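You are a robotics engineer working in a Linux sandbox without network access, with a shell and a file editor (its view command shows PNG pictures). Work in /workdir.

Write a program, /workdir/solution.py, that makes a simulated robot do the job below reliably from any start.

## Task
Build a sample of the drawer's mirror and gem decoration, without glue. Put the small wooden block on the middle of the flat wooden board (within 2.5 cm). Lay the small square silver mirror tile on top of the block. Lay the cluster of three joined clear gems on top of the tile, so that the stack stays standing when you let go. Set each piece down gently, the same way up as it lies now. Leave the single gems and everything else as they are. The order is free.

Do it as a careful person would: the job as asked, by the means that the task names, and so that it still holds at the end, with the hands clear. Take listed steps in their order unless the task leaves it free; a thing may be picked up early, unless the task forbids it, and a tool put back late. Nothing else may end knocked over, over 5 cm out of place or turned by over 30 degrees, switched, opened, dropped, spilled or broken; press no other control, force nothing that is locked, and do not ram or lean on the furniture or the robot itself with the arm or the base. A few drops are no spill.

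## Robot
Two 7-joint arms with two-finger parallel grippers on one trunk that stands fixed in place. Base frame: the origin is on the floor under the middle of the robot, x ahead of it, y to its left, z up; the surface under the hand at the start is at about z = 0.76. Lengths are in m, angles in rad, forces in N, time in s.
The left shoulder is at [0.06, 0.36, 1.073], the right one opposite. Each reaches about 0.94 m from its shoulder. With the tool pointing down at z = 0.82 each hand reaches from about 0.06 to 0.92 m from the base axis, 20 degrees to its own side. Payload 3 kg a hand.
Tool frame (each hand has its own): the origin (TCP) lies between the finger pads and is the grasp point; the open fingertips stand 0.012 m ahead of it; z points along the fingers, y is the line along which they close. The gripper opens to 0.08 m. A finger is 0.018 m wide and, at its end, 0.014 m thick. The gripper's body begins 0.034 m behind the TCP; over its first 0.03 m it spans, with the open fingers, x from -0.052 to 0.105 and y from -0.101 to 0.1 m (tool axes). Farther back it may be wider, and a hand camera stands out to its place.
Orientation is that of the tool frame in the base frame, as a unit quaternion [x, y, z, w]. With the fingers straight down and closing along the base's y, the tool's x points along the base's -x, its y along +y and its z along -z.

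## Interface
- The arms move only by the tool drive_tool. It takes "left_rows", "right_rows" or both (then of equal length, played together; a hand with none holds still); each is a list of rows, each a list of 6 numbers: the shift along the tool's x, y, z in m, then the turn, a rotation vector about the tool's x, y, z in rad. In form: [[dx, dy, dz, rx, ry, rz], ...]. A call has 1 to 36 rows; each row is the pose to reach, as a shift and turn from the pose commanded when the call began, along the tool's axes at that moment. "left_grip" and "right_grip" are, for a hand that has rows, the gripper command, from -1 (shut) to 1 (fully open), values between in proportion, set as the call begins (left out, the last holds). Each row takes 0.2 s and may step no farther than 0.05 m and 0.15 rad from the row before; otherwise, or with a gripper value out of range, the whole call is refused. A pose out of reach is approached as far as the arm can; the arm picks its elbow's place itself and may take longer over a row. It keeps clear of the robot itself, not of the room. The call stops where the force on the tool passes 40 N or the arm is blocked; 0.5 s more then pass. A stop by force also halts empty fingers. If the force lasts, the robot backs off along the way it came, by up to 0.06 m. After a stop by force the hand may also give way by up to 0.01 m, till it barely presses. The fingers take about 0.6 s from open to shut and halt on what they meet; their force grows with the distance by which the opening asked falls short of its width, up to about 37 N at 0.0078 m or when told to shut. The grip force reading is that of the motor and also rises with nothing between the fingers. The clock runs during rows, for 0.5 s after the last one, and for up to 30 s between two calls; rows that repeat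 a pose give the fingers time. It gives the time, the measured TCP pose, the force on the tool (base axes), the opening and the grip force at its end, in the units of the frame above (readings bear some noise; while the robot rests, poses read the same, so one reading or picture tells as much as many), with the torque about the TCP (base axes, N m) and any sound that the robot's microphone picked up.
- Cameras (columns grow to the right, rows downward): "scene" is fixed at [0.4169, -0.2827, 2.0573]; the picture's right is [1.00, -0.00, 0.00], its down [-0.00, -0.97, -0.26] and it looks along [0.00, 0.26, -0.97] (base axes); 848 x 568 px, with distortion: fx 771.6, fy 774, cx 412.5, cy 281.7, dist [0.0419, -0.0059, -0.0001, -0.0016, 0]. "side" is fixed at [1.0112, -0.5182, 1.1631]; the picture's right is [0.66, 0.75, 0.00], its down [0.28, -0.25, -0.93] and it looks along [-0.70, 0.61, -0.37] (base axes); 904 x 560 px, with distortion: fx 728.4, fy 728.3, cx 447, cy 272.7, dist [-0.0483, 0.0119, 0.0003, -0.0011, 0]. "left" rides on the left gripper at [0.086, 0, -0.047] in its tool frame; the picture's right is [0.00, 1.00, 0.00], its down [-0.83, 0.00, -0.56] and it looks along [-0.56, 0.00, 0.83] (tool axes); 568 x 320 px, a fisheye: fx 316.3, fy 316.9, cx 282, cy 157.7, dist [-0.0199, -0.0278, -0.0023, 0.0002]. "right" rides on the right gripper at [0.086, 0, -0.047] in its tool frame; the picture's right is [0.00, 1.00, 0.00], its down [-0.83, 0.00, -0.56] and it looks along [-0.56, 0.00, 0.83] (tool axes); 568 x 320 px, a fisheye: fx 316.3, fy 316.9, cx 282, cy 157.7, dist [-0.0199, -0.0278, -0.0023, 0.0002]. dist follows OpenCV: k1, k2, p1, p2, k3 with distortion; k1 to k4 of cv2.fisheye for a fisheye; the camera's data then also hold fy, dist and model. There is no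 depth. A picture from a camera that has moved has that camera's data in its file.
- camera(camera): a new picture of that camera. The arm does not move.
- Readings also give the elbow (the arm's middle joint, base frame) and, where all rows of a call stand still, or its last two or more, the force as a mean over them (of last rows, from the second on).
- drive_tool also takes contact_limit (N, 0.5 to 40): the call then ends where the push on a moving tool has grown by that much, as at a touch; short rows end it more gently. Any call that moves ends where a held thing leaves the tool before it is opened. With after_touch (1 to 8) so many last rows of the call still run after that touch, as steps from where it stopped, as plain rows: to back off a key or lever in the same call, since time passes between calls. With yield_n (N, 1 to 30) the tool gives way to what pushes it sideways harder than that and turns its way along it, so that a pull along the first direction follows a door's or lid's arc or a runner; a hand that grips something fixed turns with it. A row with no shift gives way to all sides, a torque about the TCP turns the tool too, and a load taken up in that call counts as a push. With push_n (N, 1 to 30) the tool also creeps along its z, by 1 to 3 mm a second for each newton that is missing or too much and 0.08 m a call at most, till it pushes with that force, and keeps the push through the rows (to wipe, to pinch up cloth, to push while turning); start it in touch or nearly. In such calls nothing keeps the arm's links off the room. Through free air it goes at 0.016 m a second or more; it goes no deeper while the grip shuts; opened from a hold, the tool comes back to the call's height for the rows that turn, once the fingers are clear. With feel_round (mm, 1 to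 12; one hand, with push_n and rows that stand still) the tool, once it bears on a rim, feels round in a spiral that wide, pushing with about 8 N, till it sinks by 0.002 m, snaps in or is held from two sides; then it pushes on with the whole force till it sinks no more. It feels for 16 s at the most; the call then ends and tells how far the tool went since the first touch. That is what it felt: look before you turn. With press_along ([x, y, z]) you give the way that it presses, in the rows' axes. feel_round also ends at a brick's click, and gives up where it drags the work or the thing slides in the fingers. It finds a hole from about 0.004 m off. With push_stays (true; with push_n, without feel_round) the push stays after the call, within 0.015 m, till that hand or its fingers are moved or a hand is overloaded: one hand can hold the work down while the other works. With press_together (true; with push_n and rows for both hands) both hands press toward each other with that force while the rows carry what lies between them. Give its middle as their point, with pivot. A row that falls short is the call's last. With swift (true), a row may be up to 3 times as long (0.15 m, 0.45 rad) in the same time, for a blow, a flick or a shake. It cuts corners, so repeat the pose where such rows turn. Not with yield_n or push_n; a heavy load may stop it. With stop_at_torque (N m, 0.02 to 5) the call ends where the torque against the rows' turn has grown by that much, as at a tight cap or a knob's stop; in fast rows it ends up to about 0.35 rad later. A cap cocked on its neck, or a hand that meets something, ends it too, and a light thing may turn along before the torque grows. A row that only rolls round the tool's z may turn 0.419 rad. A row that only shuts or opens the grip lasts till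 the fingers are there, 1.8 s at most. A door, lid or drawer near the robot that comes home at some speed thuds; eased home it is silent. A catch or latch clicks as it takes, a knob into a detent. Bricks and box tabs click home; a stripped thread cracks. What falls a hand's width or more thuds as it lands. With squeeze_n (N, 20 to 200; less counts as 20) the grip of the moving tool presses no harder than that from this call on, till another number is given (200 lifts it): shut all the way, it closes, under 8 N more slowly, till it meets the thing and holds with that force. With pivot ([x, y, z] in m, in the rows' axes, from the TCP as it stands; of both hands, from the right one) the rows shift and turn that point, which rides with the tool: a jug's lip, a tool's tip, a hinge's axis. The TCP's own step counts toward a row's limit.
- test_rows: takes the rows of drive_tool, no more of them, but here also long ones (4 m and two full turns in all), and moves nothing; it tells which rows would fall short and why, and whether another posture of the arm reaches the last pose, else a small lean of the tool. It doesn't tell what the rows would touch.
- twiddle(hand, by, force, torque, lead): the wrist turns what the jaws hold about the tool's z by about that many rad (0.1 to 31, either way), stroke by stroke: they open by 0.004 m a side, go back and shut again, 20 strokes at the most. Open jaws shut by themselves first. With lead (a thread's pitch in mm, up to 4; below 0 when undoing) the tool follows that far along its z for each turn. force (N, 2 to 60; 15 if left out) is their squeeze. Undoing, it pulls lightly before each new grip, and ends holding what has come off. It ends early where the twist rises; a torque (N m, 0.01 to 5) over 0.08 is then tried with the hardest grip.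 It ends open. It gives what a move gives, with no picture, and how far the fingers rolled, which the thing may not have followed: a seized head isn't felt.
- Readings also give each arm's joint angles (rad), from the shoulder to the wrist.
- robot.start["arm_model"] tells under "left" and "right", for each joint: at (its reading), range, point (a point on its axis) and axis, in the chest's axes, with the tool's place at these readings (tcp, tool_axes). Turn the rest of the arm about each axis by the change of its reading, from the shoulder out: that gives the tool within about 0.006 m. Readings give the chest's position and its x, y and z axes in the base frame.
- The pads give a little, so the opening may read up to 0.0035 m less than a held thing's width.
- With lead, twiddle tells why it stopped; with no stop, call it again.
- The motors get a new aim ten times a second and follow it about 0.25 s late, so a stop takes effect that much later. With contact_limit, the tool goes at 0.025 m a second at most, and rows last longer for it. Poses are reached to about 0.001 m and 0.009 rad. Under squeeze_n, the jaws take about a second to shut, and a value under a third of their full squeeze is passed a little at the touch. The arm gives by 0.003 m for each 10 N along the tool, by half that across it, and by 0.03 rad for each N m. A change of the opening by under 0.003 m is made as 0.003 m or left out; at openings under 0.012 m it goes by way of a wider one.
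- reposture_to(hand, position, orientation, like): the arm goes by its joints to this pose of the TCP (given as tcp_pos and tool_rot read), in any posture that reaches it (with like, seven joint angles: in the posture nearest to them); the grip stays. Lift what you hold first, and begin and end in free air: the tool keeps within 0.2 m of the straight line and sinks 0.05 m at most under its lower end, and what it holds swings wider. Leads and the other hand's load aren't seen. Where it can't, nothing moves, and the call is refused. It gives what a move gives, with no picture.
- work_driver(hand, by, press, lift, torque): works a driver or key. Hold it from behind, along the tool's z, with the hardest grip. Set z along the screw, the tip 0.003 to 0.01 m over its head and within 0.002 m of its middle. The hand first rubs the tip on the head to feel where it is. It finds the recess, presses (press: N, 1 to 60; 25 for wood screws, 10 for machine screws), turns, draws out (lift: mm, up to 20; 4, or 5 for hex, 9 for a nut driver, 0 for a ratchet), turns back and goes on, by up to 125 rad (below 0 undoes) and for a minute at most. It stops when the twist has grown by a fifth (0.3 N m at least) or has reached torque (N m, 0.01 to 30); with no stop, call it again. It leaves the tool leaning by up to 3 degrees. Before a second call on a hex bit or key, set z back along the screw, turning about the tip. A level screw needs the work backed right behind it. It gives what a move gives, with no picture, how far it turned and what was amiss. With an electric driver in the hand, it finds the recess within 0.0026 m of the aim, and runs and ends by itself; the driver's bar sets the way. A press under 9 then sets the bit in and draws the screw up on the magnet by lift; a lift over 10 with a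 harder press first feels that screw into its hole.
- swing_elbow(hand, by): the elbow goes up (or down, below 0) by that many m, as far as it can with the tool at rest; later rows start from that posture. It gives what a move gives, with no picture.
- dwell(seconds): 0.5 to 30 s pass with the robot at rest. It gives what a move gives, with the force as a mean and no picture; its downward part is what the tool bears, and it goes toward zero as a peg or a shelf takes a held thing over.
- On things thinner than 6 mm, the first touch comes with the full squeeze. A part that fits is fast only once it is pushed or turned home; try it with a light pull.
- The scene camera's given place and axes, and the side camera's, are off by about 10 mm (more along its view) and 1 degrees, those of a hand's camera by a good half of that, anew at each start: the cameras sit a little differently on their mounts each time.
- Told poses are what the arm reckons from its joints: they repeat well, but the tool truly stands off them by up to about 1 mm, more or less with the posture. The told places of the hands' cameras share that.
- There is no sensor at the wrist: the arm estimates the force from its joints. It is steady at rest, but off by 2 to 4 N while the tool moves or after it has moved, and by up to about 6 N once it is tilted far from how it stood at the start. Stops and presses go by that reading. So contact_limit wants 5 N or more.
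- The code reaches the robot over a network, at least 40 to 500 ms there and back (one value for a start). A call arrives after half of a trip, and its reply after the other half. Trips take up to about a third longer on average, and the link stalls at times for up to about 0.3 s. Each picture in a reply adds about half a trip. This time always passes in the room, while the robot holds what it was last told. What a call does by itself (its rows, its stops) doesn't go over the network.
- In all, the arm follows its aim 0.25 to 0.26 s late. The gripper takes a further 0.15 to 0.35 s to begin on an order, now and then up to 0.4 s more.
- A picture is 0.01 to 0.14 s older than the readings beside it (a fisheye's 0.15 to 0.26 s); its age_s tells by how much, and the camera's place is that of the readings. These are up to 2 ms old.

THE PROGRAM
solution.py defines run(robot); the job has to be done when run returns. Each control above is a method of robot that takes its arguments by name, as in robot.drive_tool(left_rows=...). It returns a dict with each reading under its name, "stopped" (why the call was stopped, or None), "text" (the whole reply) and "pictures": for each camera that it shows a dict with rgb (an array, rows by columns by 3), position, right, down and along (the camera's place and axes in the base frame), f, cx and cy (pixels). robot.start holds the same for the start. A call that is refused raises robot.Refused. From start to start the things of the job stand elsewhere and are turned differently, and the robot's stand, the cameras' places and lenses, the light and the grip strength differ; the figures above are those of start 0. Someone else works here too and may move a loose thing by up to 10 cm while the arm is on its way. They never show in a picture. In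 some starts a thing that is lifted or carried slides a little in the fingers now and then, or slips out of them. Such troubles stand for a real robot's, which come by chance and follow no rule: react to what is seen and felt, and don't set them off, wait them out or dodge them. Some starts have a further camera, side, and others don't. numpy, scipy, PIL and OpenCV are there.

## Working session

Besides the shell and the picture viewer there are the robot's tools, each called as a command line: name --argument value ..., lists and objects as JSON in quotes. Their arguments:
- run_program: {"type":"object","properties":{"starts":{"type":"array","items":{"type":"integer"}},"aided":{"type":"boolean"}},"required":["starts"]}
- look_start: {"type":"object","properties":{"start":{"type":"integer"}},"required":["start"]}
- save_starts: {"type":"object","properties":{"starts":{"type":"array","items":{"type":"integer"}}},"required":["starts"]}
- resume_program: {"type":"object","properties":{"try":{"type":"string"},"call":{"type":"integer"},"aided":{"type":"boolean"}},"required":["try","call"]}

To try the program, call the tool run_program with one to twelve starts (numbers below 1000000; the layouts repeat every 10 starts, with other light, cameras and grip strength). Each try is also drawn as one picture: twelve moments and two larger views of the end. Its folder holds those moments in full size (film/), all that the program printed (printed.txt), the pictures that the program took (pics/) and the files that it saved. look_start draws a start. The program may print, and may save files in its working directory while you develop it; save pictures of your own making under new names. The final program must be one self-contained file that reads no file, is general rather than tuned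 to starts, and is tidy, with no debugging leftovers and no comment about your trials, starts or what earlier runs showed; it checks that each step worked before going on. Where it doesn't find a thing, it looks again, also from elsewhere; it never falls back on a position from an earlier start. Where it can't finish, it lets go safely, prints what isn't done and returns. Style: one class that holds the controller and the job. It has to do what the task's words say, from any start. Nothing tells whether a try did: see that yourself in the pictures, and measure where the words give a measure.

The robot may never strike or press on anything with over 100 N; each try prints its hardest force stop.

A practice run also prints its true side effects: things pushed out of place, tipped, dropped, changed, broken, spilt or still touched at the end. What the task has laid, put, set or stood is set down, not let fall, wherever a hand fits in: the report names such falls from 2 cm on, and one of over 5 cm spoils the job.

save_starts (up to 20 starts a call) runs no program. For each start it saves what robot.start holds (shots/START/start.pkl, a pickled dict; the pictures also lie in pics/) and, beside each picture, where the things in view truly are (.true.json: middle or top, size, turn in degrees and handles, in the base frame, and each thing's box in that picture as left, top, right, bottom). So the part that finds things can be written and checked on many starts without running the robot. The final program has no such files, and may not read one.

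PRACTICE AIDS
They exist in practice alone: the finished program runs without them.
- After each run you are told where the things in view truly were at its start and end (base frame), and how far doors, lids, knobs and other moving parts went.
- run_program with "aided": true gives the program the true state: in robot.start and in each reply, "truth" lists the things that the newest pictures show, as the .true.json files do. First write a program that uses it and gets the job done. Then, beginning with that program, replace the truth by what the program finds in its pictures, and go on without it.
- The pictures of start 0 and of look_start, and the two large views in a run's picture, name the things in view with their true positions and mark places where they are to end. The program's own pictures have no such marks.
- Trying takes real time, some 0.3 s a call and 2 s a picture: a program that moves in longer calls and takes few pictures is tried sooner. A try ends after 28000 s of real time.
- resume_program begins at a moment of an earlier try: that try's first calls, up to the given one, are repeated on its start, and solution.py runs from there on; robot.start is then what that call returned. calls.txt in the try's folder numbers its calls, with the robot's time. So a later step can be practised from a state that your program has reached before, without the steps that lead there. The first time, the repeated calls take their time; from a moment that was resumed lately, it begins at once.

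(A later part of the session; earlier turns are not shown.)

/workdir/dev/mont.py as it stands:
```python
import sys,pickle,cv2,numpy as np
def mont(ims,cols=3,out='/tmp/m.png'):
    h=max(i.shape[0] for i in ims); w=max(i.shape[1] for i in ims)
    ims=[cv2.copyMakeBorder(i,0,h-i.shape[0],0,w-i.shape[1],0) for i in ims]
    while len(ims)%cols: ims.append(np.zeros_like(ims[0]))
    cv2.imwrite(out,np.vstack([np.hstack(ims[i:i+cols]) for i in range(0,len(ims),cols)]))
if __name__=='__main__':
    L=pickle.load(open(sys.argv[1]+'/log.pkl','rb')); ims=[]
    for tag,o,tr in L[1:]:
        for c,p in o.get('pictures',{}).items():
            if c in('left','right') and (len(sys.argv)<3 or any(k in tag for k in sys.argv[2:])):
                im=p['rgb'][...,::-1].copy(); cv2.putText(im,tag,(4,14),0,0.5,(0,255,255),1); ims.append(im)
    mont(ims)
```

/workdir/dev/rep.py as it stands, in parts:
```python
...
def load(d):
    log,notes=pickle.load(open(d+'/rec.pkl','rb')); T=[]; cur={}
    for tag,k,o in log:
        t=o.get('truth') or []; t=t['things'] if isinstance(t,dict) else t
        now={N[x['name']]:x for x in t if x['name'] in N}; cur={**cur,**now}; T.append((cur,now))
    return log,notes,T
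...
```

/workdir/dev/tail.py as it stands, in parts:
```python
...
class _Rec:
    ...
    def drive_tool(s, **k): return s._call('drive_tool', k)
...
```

```bash
cd /workdir/dev; python ev.py ../runs/022_start55 | head -120
```

```text
22 find[5] b0.69(2 -0 0) b0.69(2 0 0) b0.69(1 -0 0) b0.77(2 -0 0) 
34 pick b0.64(2 -1 0) 
42 lay/move_piece/move   |bl 461 26 788 y175
44 lay/set_opening   |bl 428 35 771 y8 t90 |bo 586 -8 764 y-88
52 find b0.70(0 -1 1) b0.66(0 -1 1) b0.67(0 -1 1) b0.70(1 -0 1) b0.70(1 -0 1) 
61 pick b0.75(0 -1 1)  |bl 428 34 772 y-57 t90
69 carry b0.00(1 -0 1) b0.00(1 0 0) b0.00(1 0 1)  |bl 585 -9 789 y-73 t90
76 set_down   |bl 585 -9 780 y28 t90
79 see_on_stack b0.69(1 0 1) b0.72(1 -0 1) 
103 find t0.78(1 1 0) t0.73(2 2 0) t0.73(1 2 0) t0.76(1 2 0) 
113 pick t0.66(1 3 0) 
122 carry b0.56(-0 2 1)  |bl 585 -9 780 y147 t90 |ti 595 -14 792 y1
132 take_stock t0.78(-1 2 2) t0.85(-1 2 2) 
141 see_on_stack t0.79(-0 2 2) t0.85(-2 2 2) 
146 pick t0.61(-3 2 2) 
155 take_stock t0.76(-1 2 2) t0.84(-1 2 2) 
164 see_on_stack t0.78(-0 2 2) t0.84(-2 0 2) 
168 pick t0.79(-0 3 2) 
178 take_stock t0.79(0 2 2) t0.84(-1 1 2) 
187 see_on_stack t0.78(0 2 2) t0.86(-1 2 2) 
191 pick t0.61(-2 2 2) 
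201 take_stock t0.77(0 2 2) t0.84(-0 2 2) 
210 see_on_stack t0.79(-0 2 2) t0.81(1 2 2) 
214 pick t0.77(0 3 2)  |bl 586 -9 780 y92 t90
222 let_go   |bl 584 -9 780 y142 t90 |ti 592 -13 792 y0
224 take_stock t0.79(-1 1 2) t0.82(1 1 2) 
233 see_on_stack t0.77(-0 1 2) t0.85(-1 1 2) 
237 pick t0.64(-3 2 2)  |bl 584 -8 780 y120 t90 |ti 592 -15 793 y-1 t9
246 let_go   |bl 584 -8 780 y134 t90 |ti 592 -15 792 y-2
248 take_stock t0.80(-1 2 2) t0.84(-2 2 2) 
257 see_on_stack t0.79(-0 2 2) t0.83(-2 2 2) 
261 pick t0.87(-1 1 2) 
271 take_stock t0.77(-1 1 2) t0.86(-1 2 2) 
280 see_on_stack t0.78(-0 2 2) t0.86(-1 1 2) 
284 pick t0.64(-3 2 2) 
294 take_stock t0.80(-1 2 2) t0.84(-2 1 2) 
303 see_on_stack t0.77(-1 2 2) t0.86(-1 2 2) 
307 pick t0.87(-1 1 2)  |bl 584 -8 780 y86 t90
315 let_go   |bl 584 -8 780 y133 t90
317 take_stock t0.78(-1 2 2) t0.86(-0 1 2) 
326 see_on_stack t0.78(-0 2 2) t0.86(-0 2 2) 
330 pick t0.63(-2 2 2)  |bl 584 -8 780 y84 t90
337 let_go   |bl 584 -8 780 y144 t90
339 take_stock t0.78(-0 2 2) t0.86(-1 0 2) 
348 see_on_stack t0.78(0 1 2) t0.84(-0 1 2) 
352 pick t0.87(0 1 2) 
362 take_stock t0.76(0 2 2) t0.86(-0 2 2) 
371 see_on_stack t0.78(-0 2 2) t0.84(0 2 2) 
375 pick t0.64(-2 2 2) 
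384 take_stock t0.80(-0 2 2) t0.84(-1 2 2) 
393 see_on_stack t0.78(-0 1 2) t0.84(-0 1 2) 
397 pick t0.87(0 1 2) 
407 take_stock t0.77(0 1 2) t0.84(-1 2 2) 
416 see_on_stack t0.78(-0 1 2) t0.82(-0 1 2) 
420 pick t0.63(-2 2 2) 
430 take_stock t0.79(-0 2 2) t0.86(-1 -1 2) 
439 see_on_stack t0.79(0 2 2) t0.84(-1 1 2) 
443 pick t0.88(0 1 2) 
453 take_stock t0.78(-0 2 2) t0.85(-1 1 2) 
462 see_on_stack t0.79(0 2 2) t0.84(-1 2 2) 
466 pick t0.65(-2 2 2)  |bl 584 -8 780 y126 t90
473 let_go   |bl 584 -9 780 y141 t90
475 take_stock t0.78(-1 2 2) t0.80(-0 2 2) 
484 see_on_stack t0.77(-1 2 2) t0.84(-1 1 2) 
489 pick t0.88(-1 2 2) 
499 take_stock t0.79(-1 2 2) t0.86(-0 1 2) 
508 see_on_stack t0.77(-1 2 2) t0.86(-1 2 2) 
512 pick t0.61(-3 2 2) 
522 take_stock t0.78(-1 2 2) t0.87(-1 2 2) 
531 see_on_stack t0.78(-1 2 2) t0.82(-0 3 2) 
535 pick t0.87(-0 1 2)  |bl 585 -9 780 y157 t90
543 let_go   |bl 585 -9 780 y144 t90
545 take_stock t0.77(-0 1 2) t0.87(-1 2 2) 
554 see_on_stack t0.79(-0 2 2) t0.85(-1 2 2) 
558 pick t0.60(-2 2 2) 
568 take_stock t0.78(-0 1 2) t0.86(-1 1 2) 
577 see_on_stack t0.78(-0 1 2) t0.85(-0 2 2) 
581 pick t0.87(0 1 2)  |ti 596 -14 792 y-3
591 take_stock t0.69(-1 1 2) t0.85(-1 2 2) 
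600 see_on_stack t0.74(-1 2 2) t0.84(-1 1 2) 
604 pick t0.62(-3 2 2) 
614 take_stock t0.67(-2 2 2) t0.85(-1 1 2) 
623 see_on_stack t0.72(-1 2 2) t0.86(-1 1 2) 
627 pick t0.87(-0 1 2)  |bl 586 -9 780 y151 t90
637 take_stock t0.65(-1 2 2) t0.83(-2 1 2) 
646 see_on_stack t0.64(-2 1 2) t0.77(1 2 2) 
650 pick t0.58(-3 2 2) 
660 take_stock t0.64(-0 2 2) t0.82(-1 2 2) 
669 see_on_stack t0.64(-2 2 2) t0.84(-1 1 2) 
673 pick t0.87(-0 1 2) 
683 take_stock t0.68(-2 1 2) t0.81(-1 0 2) 
692 see_on_stack t0.66(-1 1 2) t0.86(-1 1 2) 
696 pick t0.57(-1 1 2)  |bl 586 -9 780 y129 t90
704 let_go   |bl 586 -9 780 y146 t90
706 take_stock t0.67(-2 2 2) t0.81(0 1 2) 
715 see_on_stack t0.63(-2 1 2) t0.84(-2 1 2) 
719 pick t0.87(0 2 2) 
729 take_stock t0.65(-1 1 2) t0.79(1 2 2) 
738 see_on_stack t0.64(-2 1 2) t0.85(-1 1 2) 
742 pick t0.62(-2 2 2)  |bl 586 -9 780 y135 t90
750 let_go   |bl 586 -9 780 y148 t90
```

View /workdir/runs/022_start55/film.png

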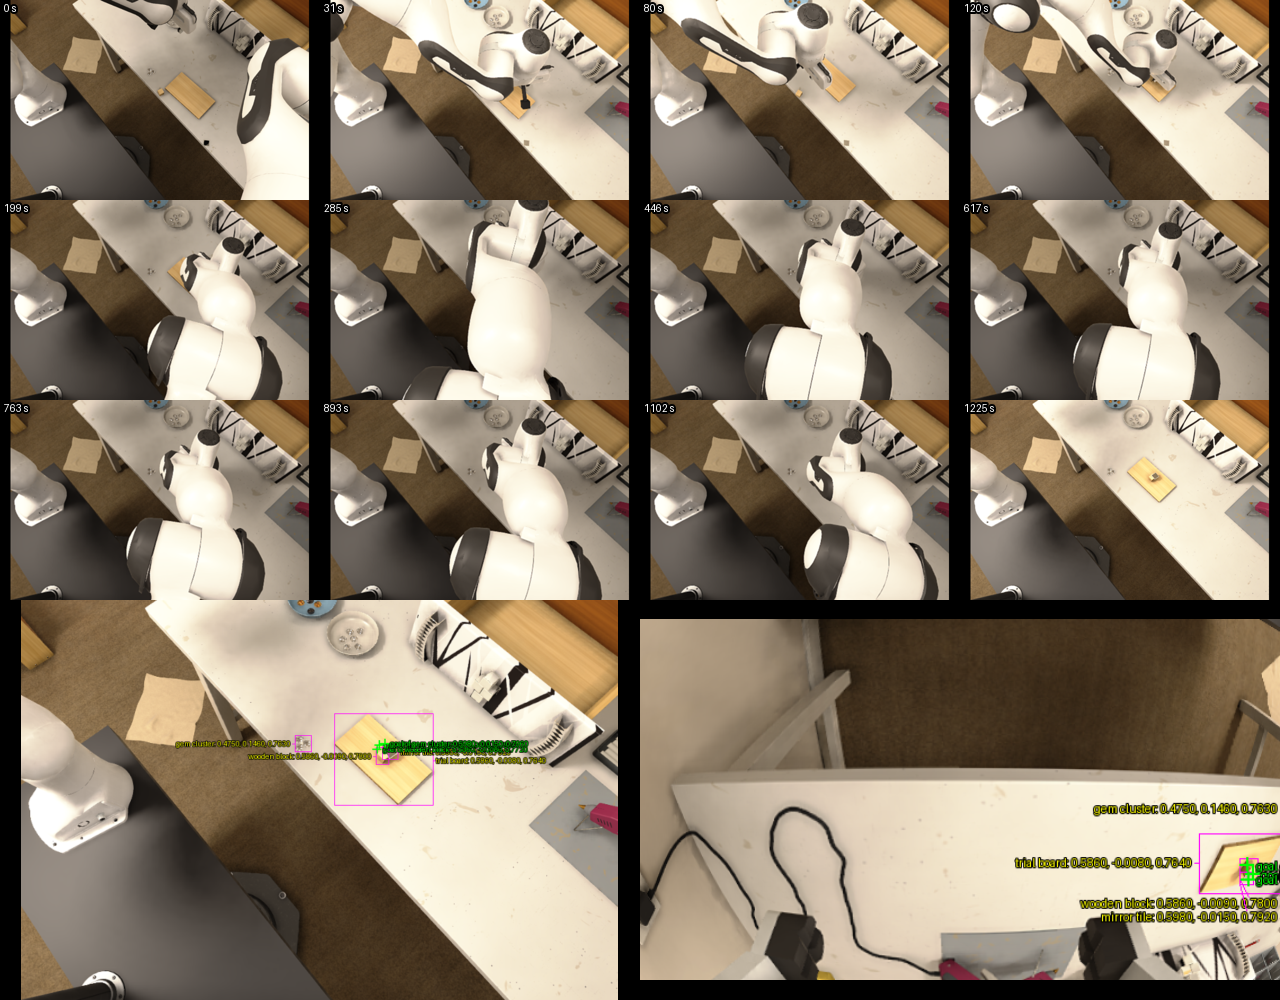

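```bash
cd /workdir/dev; python rep.py ../runs/022_start55 -a -t 36 80 | cut -c1-220; cat ev.py | head -50
```

```text
36 pick f:b 0.64(2.1 -0.6 0 -0°)
37 pick/set_opening l t65.3 [0.4394, 0.0331, 0.8038] w0.032 g0.0 F1.5
38 pick/move l t66.3 [0.441, 0.0335, 0.8038] w0.032 g0.2 F1.3
39 pick/move l t69.1 [0.4395, 0.0332, 0.7847] w0.032 g0.1 F1.0
40 pick/close_on/set_opening l t70.7 [0.4396, 0.0332, 0.7847] w0.0215 g20.0 F1.0 |block ([0.438, 0.034, 0.773], 166.0, 1)
41 pick/close_on/set_opening l t71.8 [0.4396, 0.0332, 0.7847] w0.0215 g19.9 F1.0
42 move_piece/move l t72.8 [0.439, 0.0334, 0.8022] w0.0215 g20.3 F-0.4 |block ([0.437, 0.034, 0.79], 166.0, 1)
43 move_piece/move l t73.7 [0.4625, 0.0258, 0.8007] w0.0215 g20.5 F1.2 |block ([0.461, 0.026, 0.788], 175.0, 1)
44 set_opening l t75.0 [0.4622, 0.0258, 0.8016] w0.0334 g0.1 F0.8 |block ([0.428, 0.035, 0.771], 8.0, 90) |board ([0.583, -0.01, 0.764], -88.0, 0)
45 set_opening l t76.0 [0.4622, 0.0258, 0.8016] w0.0334 g0.2 F0.7 ('DROP', 'block') |board ([0.586, -0.008, 0.764], -88.0, 0)
46 let_go/withdraw/set_opening l t77.2 [0.4622, 0.0258, 0.8016] w0.0413 g0.0 F0.7
47 let_go/withdraw l t78.9 [0.4625, 0.0256, 0.8362] w0.0413 g0.1 F0.5
48 take_stock/find_board/travel/move l t80.3 [0.4624, 0.0255, 0.9704] w0.0413 g0.0 F-0.1
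49 take_stock/find_board/travel/move l t81.7 [0.5001, -0.0585, 0.9691] w0.0413 g0.1 F0.1
50 take_stock/find_board/open_fully/set_opening l t82.9 [0.5001, -0.0583, 0.9692] w0.08 g0.1 F0.0
52 find/search/travel/move l t84.9 [0.4326, 0.0267, 0.97] w0.08 g0.0 F1.0
53 find/search f:b 0.67(-0.2 -0.7 1 9°) f:b 0.17(far) f:b 0.28(far) f:b 0.29(far)
54 find/search/close_in/confirm/travel/move l t87.6 [0.4174, 0.0784, 0.9699] w0.08 g0.1 F-0.1
55 find/search/close_in/confirm f:b 0.69(0.0 -0.3 1 7°)
56 find/search/close_in/confirm/travel/move l t89.3 [0.4183, -0.0109, 0.9709] w0.08 g0.1 F0.8
57 find/search/close_in/confirm f:b 0.70(0.0 -1.3 1 9°)
58 find/search/close_in/confirm/travel/move l t90.7 [0.4277, 0.034, 0.9704] w0.08 g0.1 F0.8
59 find/search/close_in/confirm/travel/move l t94.2 [0.4282, 0.0336, 0.9001] w0.08 g0.1 F0.4
60 find/search/close_in/confirm f:b 0.66(0.0 -0.6 1 8°) f:b 0.67(0.0 -0.6 1 8°) f:b 0.70(1.1 -0.4 1 7°) f:b 0.70(1.1 -0.4 1 7°)
61 pick/travel/move l t96.0 [0.4288, 0.0345, 0.8998] w0.08 g0.1 F1.3
62 pick/travel/move l t100.6 [0.4274, 0.0345, 0.8043] w0.08 g0.1 F1.3
63 pick f:b 0.75(0.4 -0.6 1 8°)
64 pick/set_opening l t103.2 [0.4274, 0.0345, 0.8044] w0.0328 g0.0 F1.3
65 pick/move l t104.2 [0.4282, 0.0344, 0.8042] w0.0328 g0.1 F1.4
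66 pick/move l t107.0 [0.4288, 0.0342, 0.7849] w0.0328 g0.0 F1.2
67 pick/close_on/set_opening l t108.3 [0.4289, 0.0342, 0.785] w0.0215 g19.4 F1.0 |block ([0.428, 0.034, 0.772], -57.0, 90)
68 pick/close_on/set_opening l t109.5 [0.4289, 0.0342, 0.785] w0.0215 g19.0 F1.1
69 carry_block/move_piece/move l t110.3 [0.4287, 0.0343, 0.801] w0.0215 g19.2 F0.0 |block ([0.428, 0.034, 0.788], -49.0, 90)
70 carry_block/move_piece/move l t111.9 [0.5066, 0.0139, 0.8026] w0.0215 g19.0 F0.0 |block ([0.506, 0.014, 0.789], 27.0, 90)
71 carry_block h:b 0.00(0.6 -0.1 1 -16°) |block ([0.506, 0.014, 0.789], 16.0, 90)
72 carry_block/move_piece/move l t113.2 [0.5464, 0.0032, 0.8033] w0.0215 g18.8 F0.8 |block ([0.546, 0.003, 0.79], -27.0, 91)
73 carry_block h:b 0.00(1.4 0.2 0 25°) |block ([0.545, 0.003, 0.79], -25.0, 91)
74 carry_block/move_piece/move l t114.5 [0.5864, -0.0086, 0.8028] w0.0215 g18.7 F0.5 |block ([0.586, -0.009, 0.789], -74.0, 90)
75 carry_block h:b 0.00(1.4 0.4 1 -17°) |block ([0.585, -0.009, 0.789], -73.0, 90)
76 set_down/feel_down l t120.2 [0.5864, -0.0086, 0.7934] w0.0215 g18.6 F1.7 STOP the force on the tool changed by |block ([0.585, -0.009, 0.78], -129.0, 90)
77 set_down/withdraw/set_opening l t121.3 [0.5864, -0.0086, 0.7934] w0.0294 g0.1 F1.2 |block ([0.585, -0.009, 0.78], 28.0, 90)
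78 set_down/withdraw l t123.1 [0.5866, -0.008, 0.8285] w0.0294 g0.0 F0.2
79 see_on_stack/confirm f:b 0.69(0.9 0.2 1 -28°)
80 see_on_stack/confirm/travel/move l t124.4 [0.5868, -0.0082, 0.8982] w0.0294 g0.0 F1.1
"""ev.py RUN [i0 i1]: compact story of a run"""
import sys; sys.path.insert(0,'/workdir/dev')
from rep import *
a=sys.argv[2:]; i0,i1=(int(a[0]),int(a[1])) if a else (0,9999)
log,notes,T=load(sys.argv[1]); by={}; prev={}
for n in notes: by.setdefault(n[0],[]).append(n[1:])
def phase(tag):
    for k in('turn_over','stand_up','clear_stack','calibrate','take_stock','find_board','set_aside','dropping','let_go','set_down','carry','pick','see_on_stack','find','park','survey'):
        if k in tag: return k
    return tag
cur=None; buf=[]; pics=0
def flush(i):
    global buf,pics
    s=''
    for n,x in T[i][0].items():
        key=(np.array(x['centre']),x['yaw'],x['tilt'])
        if n not in prev or np.linalg.norm(prev[n][0]-key[0])>0.0025 or abs(prev[n][2]-key[2])>3 or abs((prev[n][1]-key[1]+180)%360-180)>6:
            s+=f" |{n[:2]} {' '.join('%.0f'%(1000*v) for v in key[0])} y{key[1]:.0f}"+(f" t{key[2]}" if key[2]>2 else ''); prev[n]=key
    if cur and i0<=start<=i1 and (s or buf): print(start,cur+(f'[{pics}]' if pics>4 else ''),' '.join(buf[-5:]),s)
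    buf=[]; pics=0
for i,(tag,k,o) in enumerate(log):
    p=phase(tag)
    if p!=cur: flush(max(i-1,0)); cur=p; start=i
    pics+='camera' in k
    if o.get('stopped') and 'feel_down' not in tag: buf.append('STOP')
    F=[n for n in by.get(i,[]) if n[0] in('fit','held')]
    for n in F:
        e=err(n[2],n[4],T[i][0]); far=e is None or np.hypot(*e[:2])>20
        if not far or n[1]!='<listcomp>' and n[1]!='spot' and n[3]>0.45 or cur!='find': buf.append(f"{n[2][0]}{n[3]:.2f}"+('(far)' if far else '(%.0f %.0f %.0f)'%tuple(e[:3])))
    for n in by.get(i,[]):
        if n[0]=='board' and n[2]: buf.append('BOARDMOVED')
        if n[0]=='cal' and not n[2]: buf.append('CALFAIL')
        if n[0]=='grasp': buf.append(n[1])
flush(len(log)-1)
```

```bash
cd /workdir/dev; for s in 53 54 56; do echo == $s; python ev.py ../runs/022_start$s | cut -c1-200; done
```

```text
== 53
22 find b0.93(1 -0 0) b0.91(1 -0 0) b0.92(1 -0 0) b0.89(1 -0 0) 
32 pick b0.89(2 0 0) 
40 lay/move_piece/move   |bl 524 64 790 y175
42 lay/set_opening   |bl 555 63 771 y-74 t90
50 find b0.91(-1 -1 1) b0.84(-1 -0 1) b0.82(-1 -0 1) b0.90(1 -0 1) b0.90(1 -0 1) 
59 stand_up   |bl 498 31 781 y-165
73 find b0.71(0 -1 0) b0.75(0 0 0) b0.75(0 0 0) b0.71(2 0 0) b0.71(2 0 0) 
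85 pick b0.72(1 0 0) 
93 carry b0.00(1 0 0)  |bl 491 -41 789 y180
96 set_down   |bl 491 -41 781 y180
99 see_on_stack b0.66(1 -0 0) b0.80(1 -0 0) 
107 calibrate[5] CALFAIL 
142 find t0.78(3 0 0) t0.70(3 0 0) t0.69(3 0 0) t0.72(3 0 0) 
152 pick t0.72(3 1 0) 
161 carry b0.75(3 1 0)  |ti 529 -49 770 y-92 t180
171 take_stock t0.61(-16 1 24) t0.84(-11 1 24) 
180 see_on_stack t0.61(-17 1 24) t0.82(-10 1 24) t0.87(-8 -5 24) t0.68(-13 -8 24) 
189 find t0.92(3 0 0) t1.00(2 1 0) t1.00(2 2 0) t0.91(2 1 0) 
199 pick t0.51(5 1 0) 
209 take_stock b0.85(3 1 0) b0.77(2 1 0) 
218 find t0.93(2 1 0) t0.97(2 1 0) t0.92(2 1 0) t0.80(3 1 0) 
228 pick t0.56(8 1 0) 
236 turn_over   |ti 499 33 770 y0
260 find t0.92(1 -1 0) t0.84(0 -1 0) t0.85(1 -1 0) t0.74(1 -1 0) 
271 pick t0.87(1 -1 0)  |bo 494 -37 764 y-73
279 carry b0.67(2 -0 0) t0.00(0 0 -0)  |ti 492 -39 801 y0
287 set_down   |ti 492 -40 794 y0
292 see_on_stack t0.80(2 0 0) t0.88(1 0 0) 
297 find c0.66(-0 -1 0) c0.66(-0 0 0) c0.65(-0 -1 0) c0.65(0 0 0) 
307 pick c0.67(1 -1 0) 
316 carry t0.73(2 0 0)  |cl 543 -24 772 y-15 t180
325 take_stock t0.78(2 0 0) t0.90(1 0 0) 
334 find[9] c0.69(-0 -1 0) c0.69(-0 -1 0) c0.70(-1 -1 0) c0.74(0 -1 0) c0.75(-0 -1 0) 
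354 pick c0.56(0 -0 0) 
363 turn_over   |bl 492 -38 781 y-180 |cl 450 21 772 y89
385 find c0.67(2 1 0) c0.71(2 1 0) c0.67(2 1 0) c0.70(2 1 0) 
396 pick c0.72(3 3 0) 
405 carry t0.83(4 1 0) c0.00(5 0 -1)  |cl 494 -39 805 y65 t3
413 set_down   |cl 494 -39 798 y65
417 see_on_stack c0.66(3 1 0) c0.67(2 1 0) 
== 54
23 find b0.87(-0 1 0) b0.86(-1 1 0) b0.89(-1 1 0) b0.87(-0 1 0) 
33 pick b0.85(0 1 0) 
41 lay/move_piece/move   |bl 661 172 790 y-172
42 let_go   |bl 663 175 772 y-172
48 find b0.89(-1 1 0) b0.86(-0 1 0) b0.86(-0 1 0) b0.84(1 1 0) b0.83(1 1 0) 
57 pick b-0.46(far)  |bl 704 97 772 y-172
64 find b0.90(0 1 0) b0.90(-0 1 0) b0.90(-0 1 0) b0.86(1 1 0) b0.86(1 1 0) 
73 pick b0.86(0 1 0) 
81 carry b0.00(1 0 -0) b0.00(1 1 -1) b0.00(1 1 -1)  |bl 614 -62 791 y-180
88 set_down   |bl 615 -62 781 y180
91 see_on_stack b0.68(-1 1 0) b0.79(-1 1 0) 
116 find t0.71(1 -2 0) t0.84(0 -2 0) t0.79(0 -2 0) t0.69(1 -2 0) 
126 pick t0.60(0 -2 0) 
135 carry STOP  |ti 664 -106 770 y-90
139 take_stock b0.74(-0 -1 0) b0.70(-1 -2 0) 
148 find t0.93(1 -2 0) t0.96(0 -2 0) t0.94(-0 -3 0) t0.82(1 -2 0) 
158 pick t0.69(1 -2 0)  |ti 661 -107 770 y-91
166 carry b0.63(0 -3 0)  |ti 647 -70 770 y-90 t180
175 take_stock[7] t0.86(-12 -3 24) t0.88(-10 -8 24) t0.77(-14 -11 24) b0.83(-0 -2 0) b0.74(-2 -3 0) 
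193 see_on_stack t0.63(-19 -3 24) t0.88(-13 -2 24) t0.94(-9 -8 24) t0.73(-14 -11 24) 
202 find t0.76(2 -2 0) t0.99(0 -2 0) t0.96(0 -2 0) t0.93(1 -2 0) 
212 pick t0.68(1 -3 0)  |bo 616 -59 764 y-51 |ti 650 -72 770 y-88 t180
220 turn_over   |ti 555 -27 770 y0
243 find t0.89(0 2 0) t0.88(-0 1 0) t0.80(-1 1 0) t0.75(-0 1 0) 
254 pick t0.86(0 1 0) 
262 carry STOP  |ti 628 7 770 y6
267 take_stock b0.66(-0 1 0) b0.75(-0 2 0) 
276 find t0.59(-0 1 0) t0.59(-0 1 0) t0.65(-2 1 0) t0.58(-0 2 0) t0.63(-1 1 0) 
286 pick t0.70(-1 1 0) 
295 carry b0.66(0 1 0) t0.00(0 0 -1)  |ti 616 -60 802 y-1
303 set_down   |ti 616 -60 794 y0
308 see_on_stack t0.83(-0 1 0) t0.84(-1 1 0) 
313 find c0.75(-1 0 0) c0.77(-1 -0 0) c0.77(-1 0 0) c0.73(-1 -0 0) 
323 pick c0.68(-1 -0 0) 
332 carry t0.78(-0 1 0)  |ti 611 -62 794 y3 |cl 662 -56 772 y8 t180
341 take_stock[7] c0.40(far) c0.31(far) c0.37(far) t0.88(1 1 0) t0.85(0 1 0) 
359 see_on_stack c0.37(far) c0.39(far) c0.38(far) c0.37(far) 
368 find c0.57(-1 1 0) c0.61(0 1 0) c0.59(-0 1 0) c0.62(-0 0 0) 
378 pick c0.66(-0 1 0) STOP 
389 turn_over   |cl 554 -25 772 y76
411 find c0.78(-0 -2 0) c0.76(0 -3 0) c0.75(-0 -2 0) c0.75(0 -2 0) 
422 pick c0.72(0 -2 0)  |cl 555 -26 774 y79 t6
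431 carry t0.77(0 -1 0) c0.00(3 -1 -3)  |cl 613 -64 807 y62 t5
440 set_down   |cl 612 -64 798 y62
444 see_on_stack c0.69(1 -2 0) c0.67(-0 -2 0) 
== 56
23 find b0.88(0 -0 0) b0.86(-0 -0 0) b0.87(-0 -0 0) b0.88(0 -0 0) 
33 pick b0.83(1 -1 0) 
41 lay/move_piece/move   |bl 650 106 789 y-56
43 lay/set_opening   |bl 657 114 779 y-54 t18
45 let_go   |bl 648 128 771 y124 t90
51 find b0.84(-1 -0 1) b0.76(-1 1 1) b0.75(-1 0 1) b0.86(-0 0 1) b0.87(-0 0 1) 
60 stand_up   |bl 695 149 771 y25 t90
74 find b0.84(-1 -0 1) b0.74(-2 1 1) b0.74(-2 1 1) b0.87(-1 0 1) b0.87(-1 0 1) 
83 stand_up   |bl 699 131 794 y-63 t29
94 let_go   |bl 697 132 776 y-63 t26
104 find[9] b0.70(-0 -3 1) b0.70(-0 -4 1) b0.70(-0 -4 1) b0.66(0 -3 1) b0.62(1 -3 1) 
123 pick b0.69(-2 -4 1)  |bl 698 133 772 y-64
131 set_aside   |bl 720 98 781 y-63
136 find b0.68(-1 -1 0) b0.63(-0 -0 0) b0.62(-0 -0 0) b0.58(1 -0 0) b0.57(1 -0 0) 
147 pick b0.52(-0 -1 0) 
155 carry b0.00(1 -0 -1)  |bl 658 50 791 y0
158 set_down   |bl 658 50 781 y0
161 see_on_stack b0.65(1 -0 0) b0.70(1 -0 0) 
165 find t0.64(0 -1 0) t0.58(-1 0 0) t0.44(-0 0 0) t0.54(-0 -0 0) 
175 pick t0.90(0 1 0) 
184 carry b0.62(1 1 0)  |ti 694 41 770 y-178 t180
194 take_stock[7] t0.93(-13 0 24) t0.91(-11 -7 24) t0.78(-16 -10 24) b0.81(1 0 0) b0.73(1 -0 0) 
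212 see_on_stack t0.61(far) t0.94(-14 0 24) t0.92(-11 -7 24) t0.78(-16 -11 24) 
221 find t0.75(2 -0 0) t0.98(-1 0 0) t1.00(-1 0 0) t0.86(0 -0 0) 
231 pick t0.66(2 -0 0) 
239 turn_over   |ti 598 10 770 y-90
282 find t0.84(1 -1 0) t0.79(2 -1 0) t0.89(1 -1 0) t0.89(1 -1 0) 
292 pick t0.72(2 -1 0) 
300 carry b0.69(1 -0 0) t0.00(1 -0 1)  |ti 659 49 801 y-90
309 set_down   |ti 658 49 794 y-90
314 see_on_stack t0.73(2 -1 0) t0.85(2 -2 0) 
319 find c0.75(-1 -0 0) c0.80(-0 0 0) c0.78(-1 -0 0) c0.75(-1 0 0) 
330 pick c0.72(-1 0 0) 
339 carry t0.68(1 -0 0)  |ti 655 47 794 y-83 |cl 692 74 772 y165
349 take_stock[7] c0.49(-13 -4 26) c0.48(-13 -11 26) c0.42(far) t0.76(1 1 0) t0.82(1 1 0) 
367 see_on_stack c0.38(far) c0.47(-14 -4 26) c0.48(-13 -11 26) c0.42(far) 
376 find c0.65(-1 0 0) c0.67(-1 -0 0) c0.62(-1 -1 0) c0.71(-0 1 0) 
386 pick c0.61(0 3 0) 
395 carry t0.83(-0 0 0) c0.00(0 1 1)  |cl 659 50 805 y123
401 set_down   |cl 659 49 798 y123
405 see_on_stack c0.66(-0 0 0) c0.66(-0 0 0) 
```

```bash
cd /workdir; ls runs/022_start55 runs/022_start55/* | head -30; cat > dev/t26.py <<'E'
import sys,glob; sys.path.insert(0,'/workdir/dev')
from rep import *
for r in sorted(glob.glob('/workdir/runs/0*')):
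    try: log,notes,T=load(r)
    except Exception as e: continue
    prev=None; out=[]
    for i in range(len(log)):
        b=T[i][0].get('board')
        if b is None: continue
        c=np.array(b['centre'])
        if prev is not None and np.linalg.norm(c-prev)>0.0025: out.append((i,log[i][0].split('/')[-3:],np.round(1000*(c-prev))[:2].tolist(), log[i][2].get('time_s')))
        prev=c
    if out: print(r.split('/')[-1],out)
E
python dev/t26.py
```

```text
runs/022_start55/calls.txt
runs/022_start55/film.png
runs/022_start55/printed.txt
runs/022_start55/rec.pkl
runs/022_start55/solution.py

runs/022_start55:
calls.txt
film
film.png
pics
printed.txt
rec.pkl
solution.py

runs/022_start55/film:
00_0s.png
01_31s.png
02_80s.png
03_120s.png
04_199s.png
05_285s.png
06_446s.png
07_617s.png
08_763s.png
09_893s.png
10_1102s.png
11_1225s.png

runs/022_start55/pics:
012_start4 [(90, ['carry_block', 'move_piece', 'move'], [1.0, -25.0], 180.0), (604, ['lay', 'pick', 'set_opening'], [0.0, -3.0], 1188.4)]
019_start40 [(219, ['lay', 'pick', 'set_opening'], [1.0, 4.0], 329.5)]
019_start43 [(400, ['lay', 'pick', 'set_opening'], [1.0, 4.0], 617.3)]
019_start45 [(445, ['lay', 'pick', 'set_opening'], [-1.0, 3.0], 760.1)]
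019_start47 [(544, ['lay', 'pick', 'set_opening'], [1.0, 3.0], 811.9)]
019_start48 [(227, ['lay', 'pick', 'set_opening'], [1.0, -3.0], 340.6), (473, ['lay', 'pick', 'set_opening'], [0.0, 3.0], 688.5), (488, ['set_down', 'withdraw', 'set_opening'], [0.0, -3.0], 708.4)]
022_start55 [(44, ['lay', 'set_opening'], [55.0, 48.0], 75.0), (45, ['lay', 'set_opening'], [3.0, 2.0], 76.0)]
```

```bash
cd /workdir/dev; python rep.py ../runs/022_start56 -a -t 59 103 | cut -c1-200
```

```text
59 find/search/close_in/confirm f:b 0.76(-1.4 0.6 1 0°) f:b 0.75(-1.2 0.4 1 -1°) f:b 0.86(-0.5 0.2 1 -1°) f:b 0.87(-0.5 0.2 1 1°)
60 stand_up/travel/move l t107.5 [0.645, 0.1324, 0.9] w0.0797 g0.0 F-0.6
61 stand_up/travel/move l t111.4 [0.645, 0.132, 0.8276] w0.0797 g0.0 F-0.1 |block ([0.695, 0.149, 0.771], 25.0, 90)
62 stand_up/set_opening l t113.8 [0.6449, 0.132, 0.8276] w0.0343 g0.1 F0.0
63 stand_up/move l t115.6 [0.6452, 0.1325, 0.8268] w0.0343 g0.0 F-1.1
64 stand_up/move l t120.5 [0.6448, 0.1315, 0.7882] w0.0343 g0.0 F-0.2
65 stand_up/close_on/set_opening l t121.8 [0.6446, 0.1315, 0.7876] w0.02 g0.1 F-1.3
66 stand_up/close_on/set_opening l t123.1 [0.6447, 0.1315, 0.7876] w0.02 g0.1 F-1.2
67 let_go/withdraw/set_opening l t124.5 [0.6447, 0.1315, 0.7876] w0.0281 g0.1 F-1.3
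68 let_go/withdraw l t126.5 [0.6456, 0.1314, 0.8228] w0.0281 g0.1 F-1.2
69 take_stock/find_board/travel/move l t128.1 [0.6446, 0.1317, 0.9703] w0.0281 g0.1 F0.6
70 take_stock/find_board/travel/move l t130.6 [0.6446, 0.1318, 0.9695] w0.0281 g0.1 F-0.2
71 take_stock/find_board/travel/move l t132.4 [0.6285, 0.0498, 0.9702] w0.0281 g0.1 F-1.7
72 take_stock/find_board/open_fully/set_opening l t133.8 [0.6287, 0.0502, 0.9706] w0.0797 g0.0 F-1.4
74 find/search/travel/move l t135.9 [0.6174, 0.1288, 0.9708] w0.0797 g0.0 F-0.2
75 find/search f:b 0.80(-2.2 0.7 1 3°) f:b -0.05(far) f:b 0.18(far)
76 find/search/close_in/confirm/travel/move l t139.2 [0.6825, 0.1946, 0.9699] w0.0797 g0.1 F0.1
77 find/search/close_in/confirm f:b 0.83(-1.6 0.7 1 5°)
78 find/search/close_in/confirm/travel/move l t141.4 [0.6835, 0.1045, 0.97] w0.0797 g0.1 F-0.2
79 find/search/close_in/confirm f:b 0.84(-1.3 -0.2 1 1°)
80 find/search/close_in/confirm/travel/move l t143.1 [0.6932, 0.149, 0.9691] w0.0797 g0.1 F-0.7
81 find/search/close_in/confirm/travel/move l t146.8 [0.6936, 0.1479, 0.9007] w0.0797 g0.0 F-0.1
82 find/search/close_in/confirm f:b 0.74(-1.5 0.9 1 2°) f:b 0.74(-1.5 0.9 1 2°) f:b 0.87(-0.6 0.5 1 2°) f:b 0.87(-0.6 0.5 1 2°)
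83 stand_up/travel/move l t150.3 [0.6924, 0.1538, 0.9] w0.0797 g0.0 F-0.6
84 stand_up/travel/move l t154.1 [0.6924, 0.1539, 0.8274] w0.0797 g0.1 F-0.9
85 stand_up/set_opening l t156.5 [0.6924, 0.1539, 0.8273] w0.0338 g0.1 F-0.8
86 stand_up/move l t158.2 [0.6924, 0.1539, 0.8276] w0.0338 g0.0 F0.1
87 stand_up/move l t163.3 [0.6927, 0.1533, 0.7871] w0.0338 g0.1 F-0.4
88 stand_up/close_on/set_opening l t165.0 [0.6927, 0.1533, 0.7871] w0.0213 g17.5 F-0.3 |block ([0.695, 0.149, 0.771], -169.0, 90)
89 stand_up/close_on/set_opening l t166.3 [0.6927, 0.1533, 0.7871] w0.0213 g16.8 F-0.5
90 stand_up/move_piece/move l t169.2 [0.6919, 0.1529, 0.8055] w0.0213 g17.9 F-1.1 |block ([0.687, 0.164, 0.794], -63.0, 28)
91 stand_up/set_aside/move_piece/move l t170.2 [0.6924, 0.1534, 0.8068] w0.0213 g18.9 F-0.9 |block ([0.687, 0.164, 0.795], -63.0, 29)
92 stand_up/set_aside/move_piece/move l t171.6 [0.7042, 0.1215, 0.8058] w0.0213 g17.9 F-0.4 |block ([0.699, 0.132, 0.794], -63.0, 29)
93 stand_up/set_aside/move_piece/move l t172.5 [0.7042, 0.1201, 0.806] w0.0213 g18.1 F0.1 |block ([0.699, 0.131, 0.794], -63.0, 29)
94 let_go/feel_down l t180.3 [0.7016, 0.1212, 0.7894] w0.0213 g18.0 F-0.2 |block ([0.697, 0.132, 0.778], -63.0, 28)
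95 let_go/feel_down l t182.7 [0.7023, 0.1216, 0.7881] w0.0213 g18.0 F2.7 |block ([0.697, 0.132, 0.776], -63.0, 29)
96 let_go/feel_down l t183.9 [0.7018, 0.1217, 0.7881] w0.0213 g17.4 F0.5 STOP the force on the tool changed by |block ([0.697, 0.132, 0.776], -63.0, 28)
97 let_go/withdraw/set_opening l t185.7 [0.7019, 0.1218, 0.7881] w0.0294 g0.1 F-0.1 |block ([0.697, 0.132, 0.776], -63.0, 26)
98 let_go/withdraw l t187.6 [0.7022, 0.1216, 0.8227] w0.0294 g0.0 F0.2
99 take_stock/find_board/travel/move l t189.2 [0.7012, 0.1209, 0.9699] w0.0294 g0.0 F0.1
100 take_stock/find_board/travel/move l t192.2 [0.7009, 0.1209, 0.9696] w0.0294 g0.0 F-1.1
101 take_stock/find_board/travel/move l t193.7 [0.6288, 0.05, 0.9694] w0.0294 g0.1 F-0.7
102 take_stock/find_board/open_fully/set_opening l t195.4 [0.6291, 0.0504, 0.9692] w0.0799 g0.0 F-1.0
```

```bash
cd /workdir; sed -n 40,48p runs/022_start55/calls.txt | cut -c1-200; cat > solution.py <<'E'
import numpy as np
def run(robot):
    def show(o):
        print(o.get('time_s'), [(t['name'], t.get('middle') or t.get('centre')) for t in o.get('truth', []) if t['name'] in ('trial board', 'wooden block')])
    show(robot.start)
    for i in range(3):
        show(robot.drive_tool(left_rows=[[0] * 6] * 2))
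E
grep -n "def load" -A25 dev/rep.py | head -50
```

```text
40 70.7 s drive_tool
41 71.8 s drive_tool
42 72.8 s drive_tool
43 73.7 s drive_tool
44 75.0 s drive_tool
45 76.0 s drive_tool
46 77.2 s drive_tool
47 78.9 s drive_tool
48 80.3 s drive_tool
5:def load(d):
6-    log,notes=pickle.load(open(d+'/rec.pkl','rb')); T=[]; cur={}
7-    for tag,k,o in log:
8-        t=o.get('truth') or []; t=t['things'] if isinstance(t,dict) else t
9-        now={N[x['name']]:x for x in t if x['name'] in N}; cur={**cur,**now}; T.append((cur,now))
10-    return log,notes,T
11-def true_pose(n,x):
12-    c=np.array(x['centre']); a=np.radians(x['yaw'])
13-    if x['tilt']>120: a+=np.pi
14-    if n=='cluster': c[:2]+=0.00295*np.array([-np.sin(a),np.cos(a)])
15-    return np.r_[c[:2],c[2]-H[n]/2,a-np.pi/2,0,0]
16-def err(n,pose,t):
17-    if n not in t: return None
18-    q=true_pose(n,t[n]); d=(pose[:3]-q[:3])*1000
19-    return np.r_[d,(np.degrees(pose[3]-q[3])+P[n]/2)%P[n]-P[n]/2]
20-if __name__=='__main__':
21-    a=[x for x in sys.argv[2:] if x[0]!='-']; i0,i1=(int(a[0]),int(a[1])) if a else (0,9999)
22-    log,notes,T=load(sys.argv[1]); by={}; prev={}
23-    for n in notes: by.setdefault(n[0],[]).append(n[1:])
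24-    for i,(tag,k,o) in enumerate(log):
25-        s=''
26-        h='left' if 'left_rows' in k else 'right' if 'right_rows' in k else None
27-        if h and ('-a' in sys.argv or o['stopped']): s+=f" {h[0]} t{o['time_s']} {o[h+'_tcp_pos']} w{o[h+'_width']} g{o[h+'_gripper_force']} F{o[h+'_ft_force'][2]}"+(' STOP '+o['stopped'].split(': ',1)[-1][:32] if o['stopped'] else '')
28-        for n in by.get(i,[]):
29-            if n[0] in('fit','held'):
30-                e=err(n[2],n[4],T[i][0]); s+=f" {n[0][0]}:{n[2][0]} {n[3]:.2f}"+(str(n[4].round(3)) if e is None else '(far)' if np.hypot(*e[:2])>20 else '(%.1f %.1f %.0f %.0f°)'%tuple(e))
```

resume_program --try "022_start55" --call 43 --aided true

```text
start 55: the program ran to its end; ended at 77 s after 3 calls; force stops 0; side effects: wood block is still touched; picture: runs/023_start55/film.png
truly, at the start (base frame, m): wooden block middle [0.438, 0.034, 0.772], turned 166.0 degrees; trial board middle [0.528, -0.058, 0.764], turned -86.0 degrees; mirror tile middle [0.434, -0.253, 0.761], turned 41.0 degrees; gem cluster middle [0.475, 0.146, 0.763], turned 167.0 degrees; clear gem middle [0.728, 0.263, 0.767], turned -137.0 degrees; clear gem middle [0.749, 0.247, 0.767], turned -8.0 degrees; clear gem middle [0.736, 0.288, 0.767], turned 154.0 degrees; white dish middle [0.755, 0.275, 0.773], turned -90.0 degrees; clear gem middle [0.757, 0.271, 0.767], turned -133.0 degrees; clear gem middle [0.764, 0.293, 0.767], turned -67.0 degrees; clear gem middle [0.785, 0.277, 0.767], turned -128.0 degrees; glue gun switch middle [0.805, -0.452, 0.887], slid to 0.0 (shut 0.0, open 0.01); glue stick middle [0.805, -0.502, 0.893], turned -90.0 degrees; black gem middle [0.732, 0.405, 0.767], turned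 67.0 degrees; orange gem middle [0.759, 0.409, 0.767], turned -83.0 degrees; hot glue gun middle [0.805, -0.478, 0.832], turned 90.0 degrees
truly, at the end (base frame, m): wooden block middle [0.461, 0.026, 0.789], turned 175.0 degrees; trial board middle [0.528, -0.058, 0.764], turned -86.0 degrees; mirror tile middle [0.434, -0.253, 0.761], turned 41.0 degrees; gem cluster middle [0.475, 0.146, 0.763], turned 167.0 degrees; clear gem middle [0.728, 0.263, 0.767], turned -137.0 degrees; clear gem middle [0.749, 0.247, 0.767], turned -8.0 degrees; clear gem middle [0.736, 0.288, 0.767], turned 154.0 degrees; clear gem middle [0.757, 0.271, 0.767], turned -133.0 degrees; white dish middle [0.755, 0.275, 0.773], turned -90.0 degrees; clear gem middle [0.764, 0.293, 0.767], turned -67.0 degrees; clear gem middle [0.785, 0.277, 0.767], turned -128.0 degrees
truly, parts that move: glue gun switch slides from 0 (shut) to 10 (open) mm: 0 at the start, 0 to 0 on the way, 0 at the end
73.7 [('wooden block', [0.461, 0.026, 0.788]), ('trial board', [0.528, -0.058, 0.764])]
74.8 [('wooden block', [0.461, 0.026, 0.789]), ('trial board', [0.528, -0.058, 0.764])]
75.8 [('wooden block', [0.461, 0.026, 0.789]), ('trial board', [0.528, -0.058, 0.764])]
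76.8 [('wooden block', [0.461, 0.026, 0.789]), ('trial board', [0.528, -0.058, 0.764])]
```

```bash
cd /workdir/dev; python rep.py ../runs/022_start53 -a -t 199 208 | cut -c1-200;  python rep.py ../runs/022_start53 -a -t 228 236 | cut -c1-200; python rep.py ../runs/022_start54 -a -t 378 389 | cut -c1-200; python rep.py ../runs/022_start53 104 142 | cut -c1-250; cat mp.py; cat off.py
```

```text
199 pick/travel/move r t391.1 [0.5324, -0.0484, 0.9091] w0.0796 g0.1 F0.8
200 pick/travel/move r t396.0 [0.5315, -0.0477, 0.8133] w0.0796 g0.0 F0.6
201 pick f:t 0.51(5.0 0.8 0 -23°)
202 pick/set_opening r t399.5 [0.5315, -0.0477, 0.8134] w0.0337 g0.2 F0.8
203 pick/move r t401.4 [0.534, -0.048, 0.8135] w0.0337 g0.1 F0.8
204 pick/feel_down r t404.4 [0.5341, -0.0484, 0.784] w0.0337 g0.0 F1.8
205 pick/feel_down r t406.5 [0.5341, -0.0484, 0.7835] w0.0337 g0.3 F2.6 STOP the force on the tool changed by
206 pick/feel_down r t408.3 [0.5341, -0.0482, 0.7835] w0.0337 g0.2 F2.9 STOP the force on the tool changed by
207 let_go/withdraw/set_opening r t409.8 [0.5341, -0.0482, 0.7835] w0.0418 g0.0 F1.7 |tile ([0.528, -0.05, 0.77], -91.0, 180)
208 let_go/withdraw r t411.9 [0.5339, -0.0483, 0.8182] w0.0418 g0.0 F-0.5
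228 pick/travel/move r t450.0 [0.5306, -0.0493, 0.8128] w0.0797 g0.1 F0.5
229 pick f:t 0.56(7.6 0.9 0 -3°)
230 pick/set_opening r t453.5 [0.531, -0.0493, 0.813] w0.0338 g0.0 F-0.7
231 pick/move r t454.8 [0.5353, -0.0485, 0.8134] w0.0338 g0.1 F1.0
232 pick/feel_down r t457.8 [0.5355, -0.0486, 0.7837] w0.0338 g0.1 F1.9
233 pick/feel_down r t460.4 [0.5352, -0.0489, 0.7813] w0.0338 g0.0 F3.3 STOP the force on the tool changed by |tile ([0.529, -0.049, 0.77], -91.0, 180)
234 pick/close_on/set_opening r t462.3 [0.5352, -0.0488, 0.7814] w0.0238 g17.6 F2.7 |block ([0.491, -0.04, 0.781], -180.0, 0) |board ([0.493, -0.038, 0.764], -73.0, 0) |tile ([0.528, -0.048, 0.77], -9
235 pick/close_on/set_opening r t463.8 [0.5352, -0.0488, 0.7814] w0.0238 g17.6 F2.8
236 turn_over/move_piece/move r t466.7 [0.5354, -0.0488, 0.9694] w0.0238 g17.8 F0.3 |tile ([0.529, -0.048, 0.958], -95.0, 179)
378 pick/travel/move l t596.9 [0.6615, -0.0563, 0.9095] w0.08 g0.2 F-0.1
379 pick/travel/move l t601.5 [0.6614, -0.0553, 0.8145] w0.08 g0.1 F-0.1
380 pick f:c 0.66(-0.2 0.6 0 -0°)
381 pick/set_opening l t604.8 [0.6614, -0.0553, 0.8146] w0.0471 g0.1 F-0.1
382 pick/move l t605.8 [0.6621, -0.0554, 0.8147] w0.0471 g0.0 F1.1
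383 pick/feel_down l t608.6 [0.6618, -0.0552, 0.7836] w0.0471 g0.0 F1.7
384 pick/feel_down l t612.2 [0.6618, -0.0556, 0.781] w0.0471 g0.0 F0.1 STOP the force on the tool changed by
385 pick/close_on/set_opening l t613.5 [0.6619, -0.0557, 0.781] w0.0372 g0.0 F0.7 STOP the force on the tool passed its |cluster ([0.662, -0.056, 0.772], 7.0, 180)
386 pick/close_on/set_opening l t614.8 [0.662, -0.0557, 0.781] w0.0372 g0.0 F0.6
387 pick/close_on/set_opening l t615.8 [0.662, -0.0557, 0.781] w0.0361 g20.3 F0.5 |cluster ([0.662, -0.056, 0.772], 8.0, 180)
388 pick/close_on/set_opening l t617.0 [0.662, -0.0557, 0.781] w0.0361 g20.2 F0.6
389 turn_over/move_piece/move l t619.6 [0.6617, -0.0556, 0.9696] w0.0361 g19.8 F0.9 |cluster ([0.662, -0.056, 0.961], 8.0, 180)
122 find/search/find_board/calibrate cal right False
141 find/search/find_board/calibrate cal right True err [1.6 0.9]
"""mp.py RUN n n n ...: montage of a try's own pictures"""
import sys,glob,cv2,numpy as np
run=sys.argv[1]; ims=[]
for n in sys.argv[2:]:
    f=glob.glob(f'/workdir/runs/{run}/pics/{int(n):03d}_*.png')[0]
    im=cv2.resize(cv2.imread(f),(568,320)); cv2.putText(im,n,(5,20),0,.7,(0,0,255),2); ims.append(im)
while len(ims)%3: ims.append(ims[0]*0)
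cv2.imwrite('/tmp/m.png',np.vstack([np.hstack(ims[i:i+3]) for i in range(0,len(ims),3)]))
"""offline views of recorded runs"""
import sys,glob,pickle,numpy as np,cv2
sys.path.insert(0,'/workdir/dev')
import main as M
from rep import load,true_pose,err
from mont import mont
np.set_printoptions(precision=2,suppress=True,linewidth=200)
class Fake:
    def camera(s,camera): return s.reply
def views(d,want=lambda tag:True):
    log,notes,T=load(d); r=Fake(); r.start=log[0][2]; b=M.SampleBuilder(r)
    mounts={n[2]:n[4] for n in notes if n[1]=='cal' and n[3]}
    b.mounts=mounts
    for i,(tag,k,o) in enumerate(log):
        if 'time_s' in o: b.readings=o
        if 'camera' in k:
            c=k['camera']
            if c!='scene':
                b.hand=c; b.aim.yaw=(M.Rotation.from_quat(b.reading('tool_rot'))*M.POINT_DOWN.inv()).as_rotvec()[2]
            if want(tag) or 'find_board' in tag:
                r.reply=o; v=b.look(c); t=T[i][0]
                if 'board' in t: b.board=np.r_[t['board']['centre'][:2],np.radians(t['board']['yaw'])]
                if want(tag): yield i,tag,b,v,t,T[i][1]
def draw(b,v,piece,pose,im=None,col=(0,255,0),s=1):
    if im is None: im=cv2.resize(v.lens['rgb'][...,::-1],None,fx=s,fy=s,interpolation=cv2.INTER_CUBIC)
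    for a,c in b.project(v,b.rim_points(piece,pose)).reshape(-1,2,2):
        cv2.line(im,tuple(np.round((a+.5)*s-.5).astype(int).tolist()),tuple(np.round((c+.5)*s-.5).astype(int).tolist()),col,1)
    return im
```

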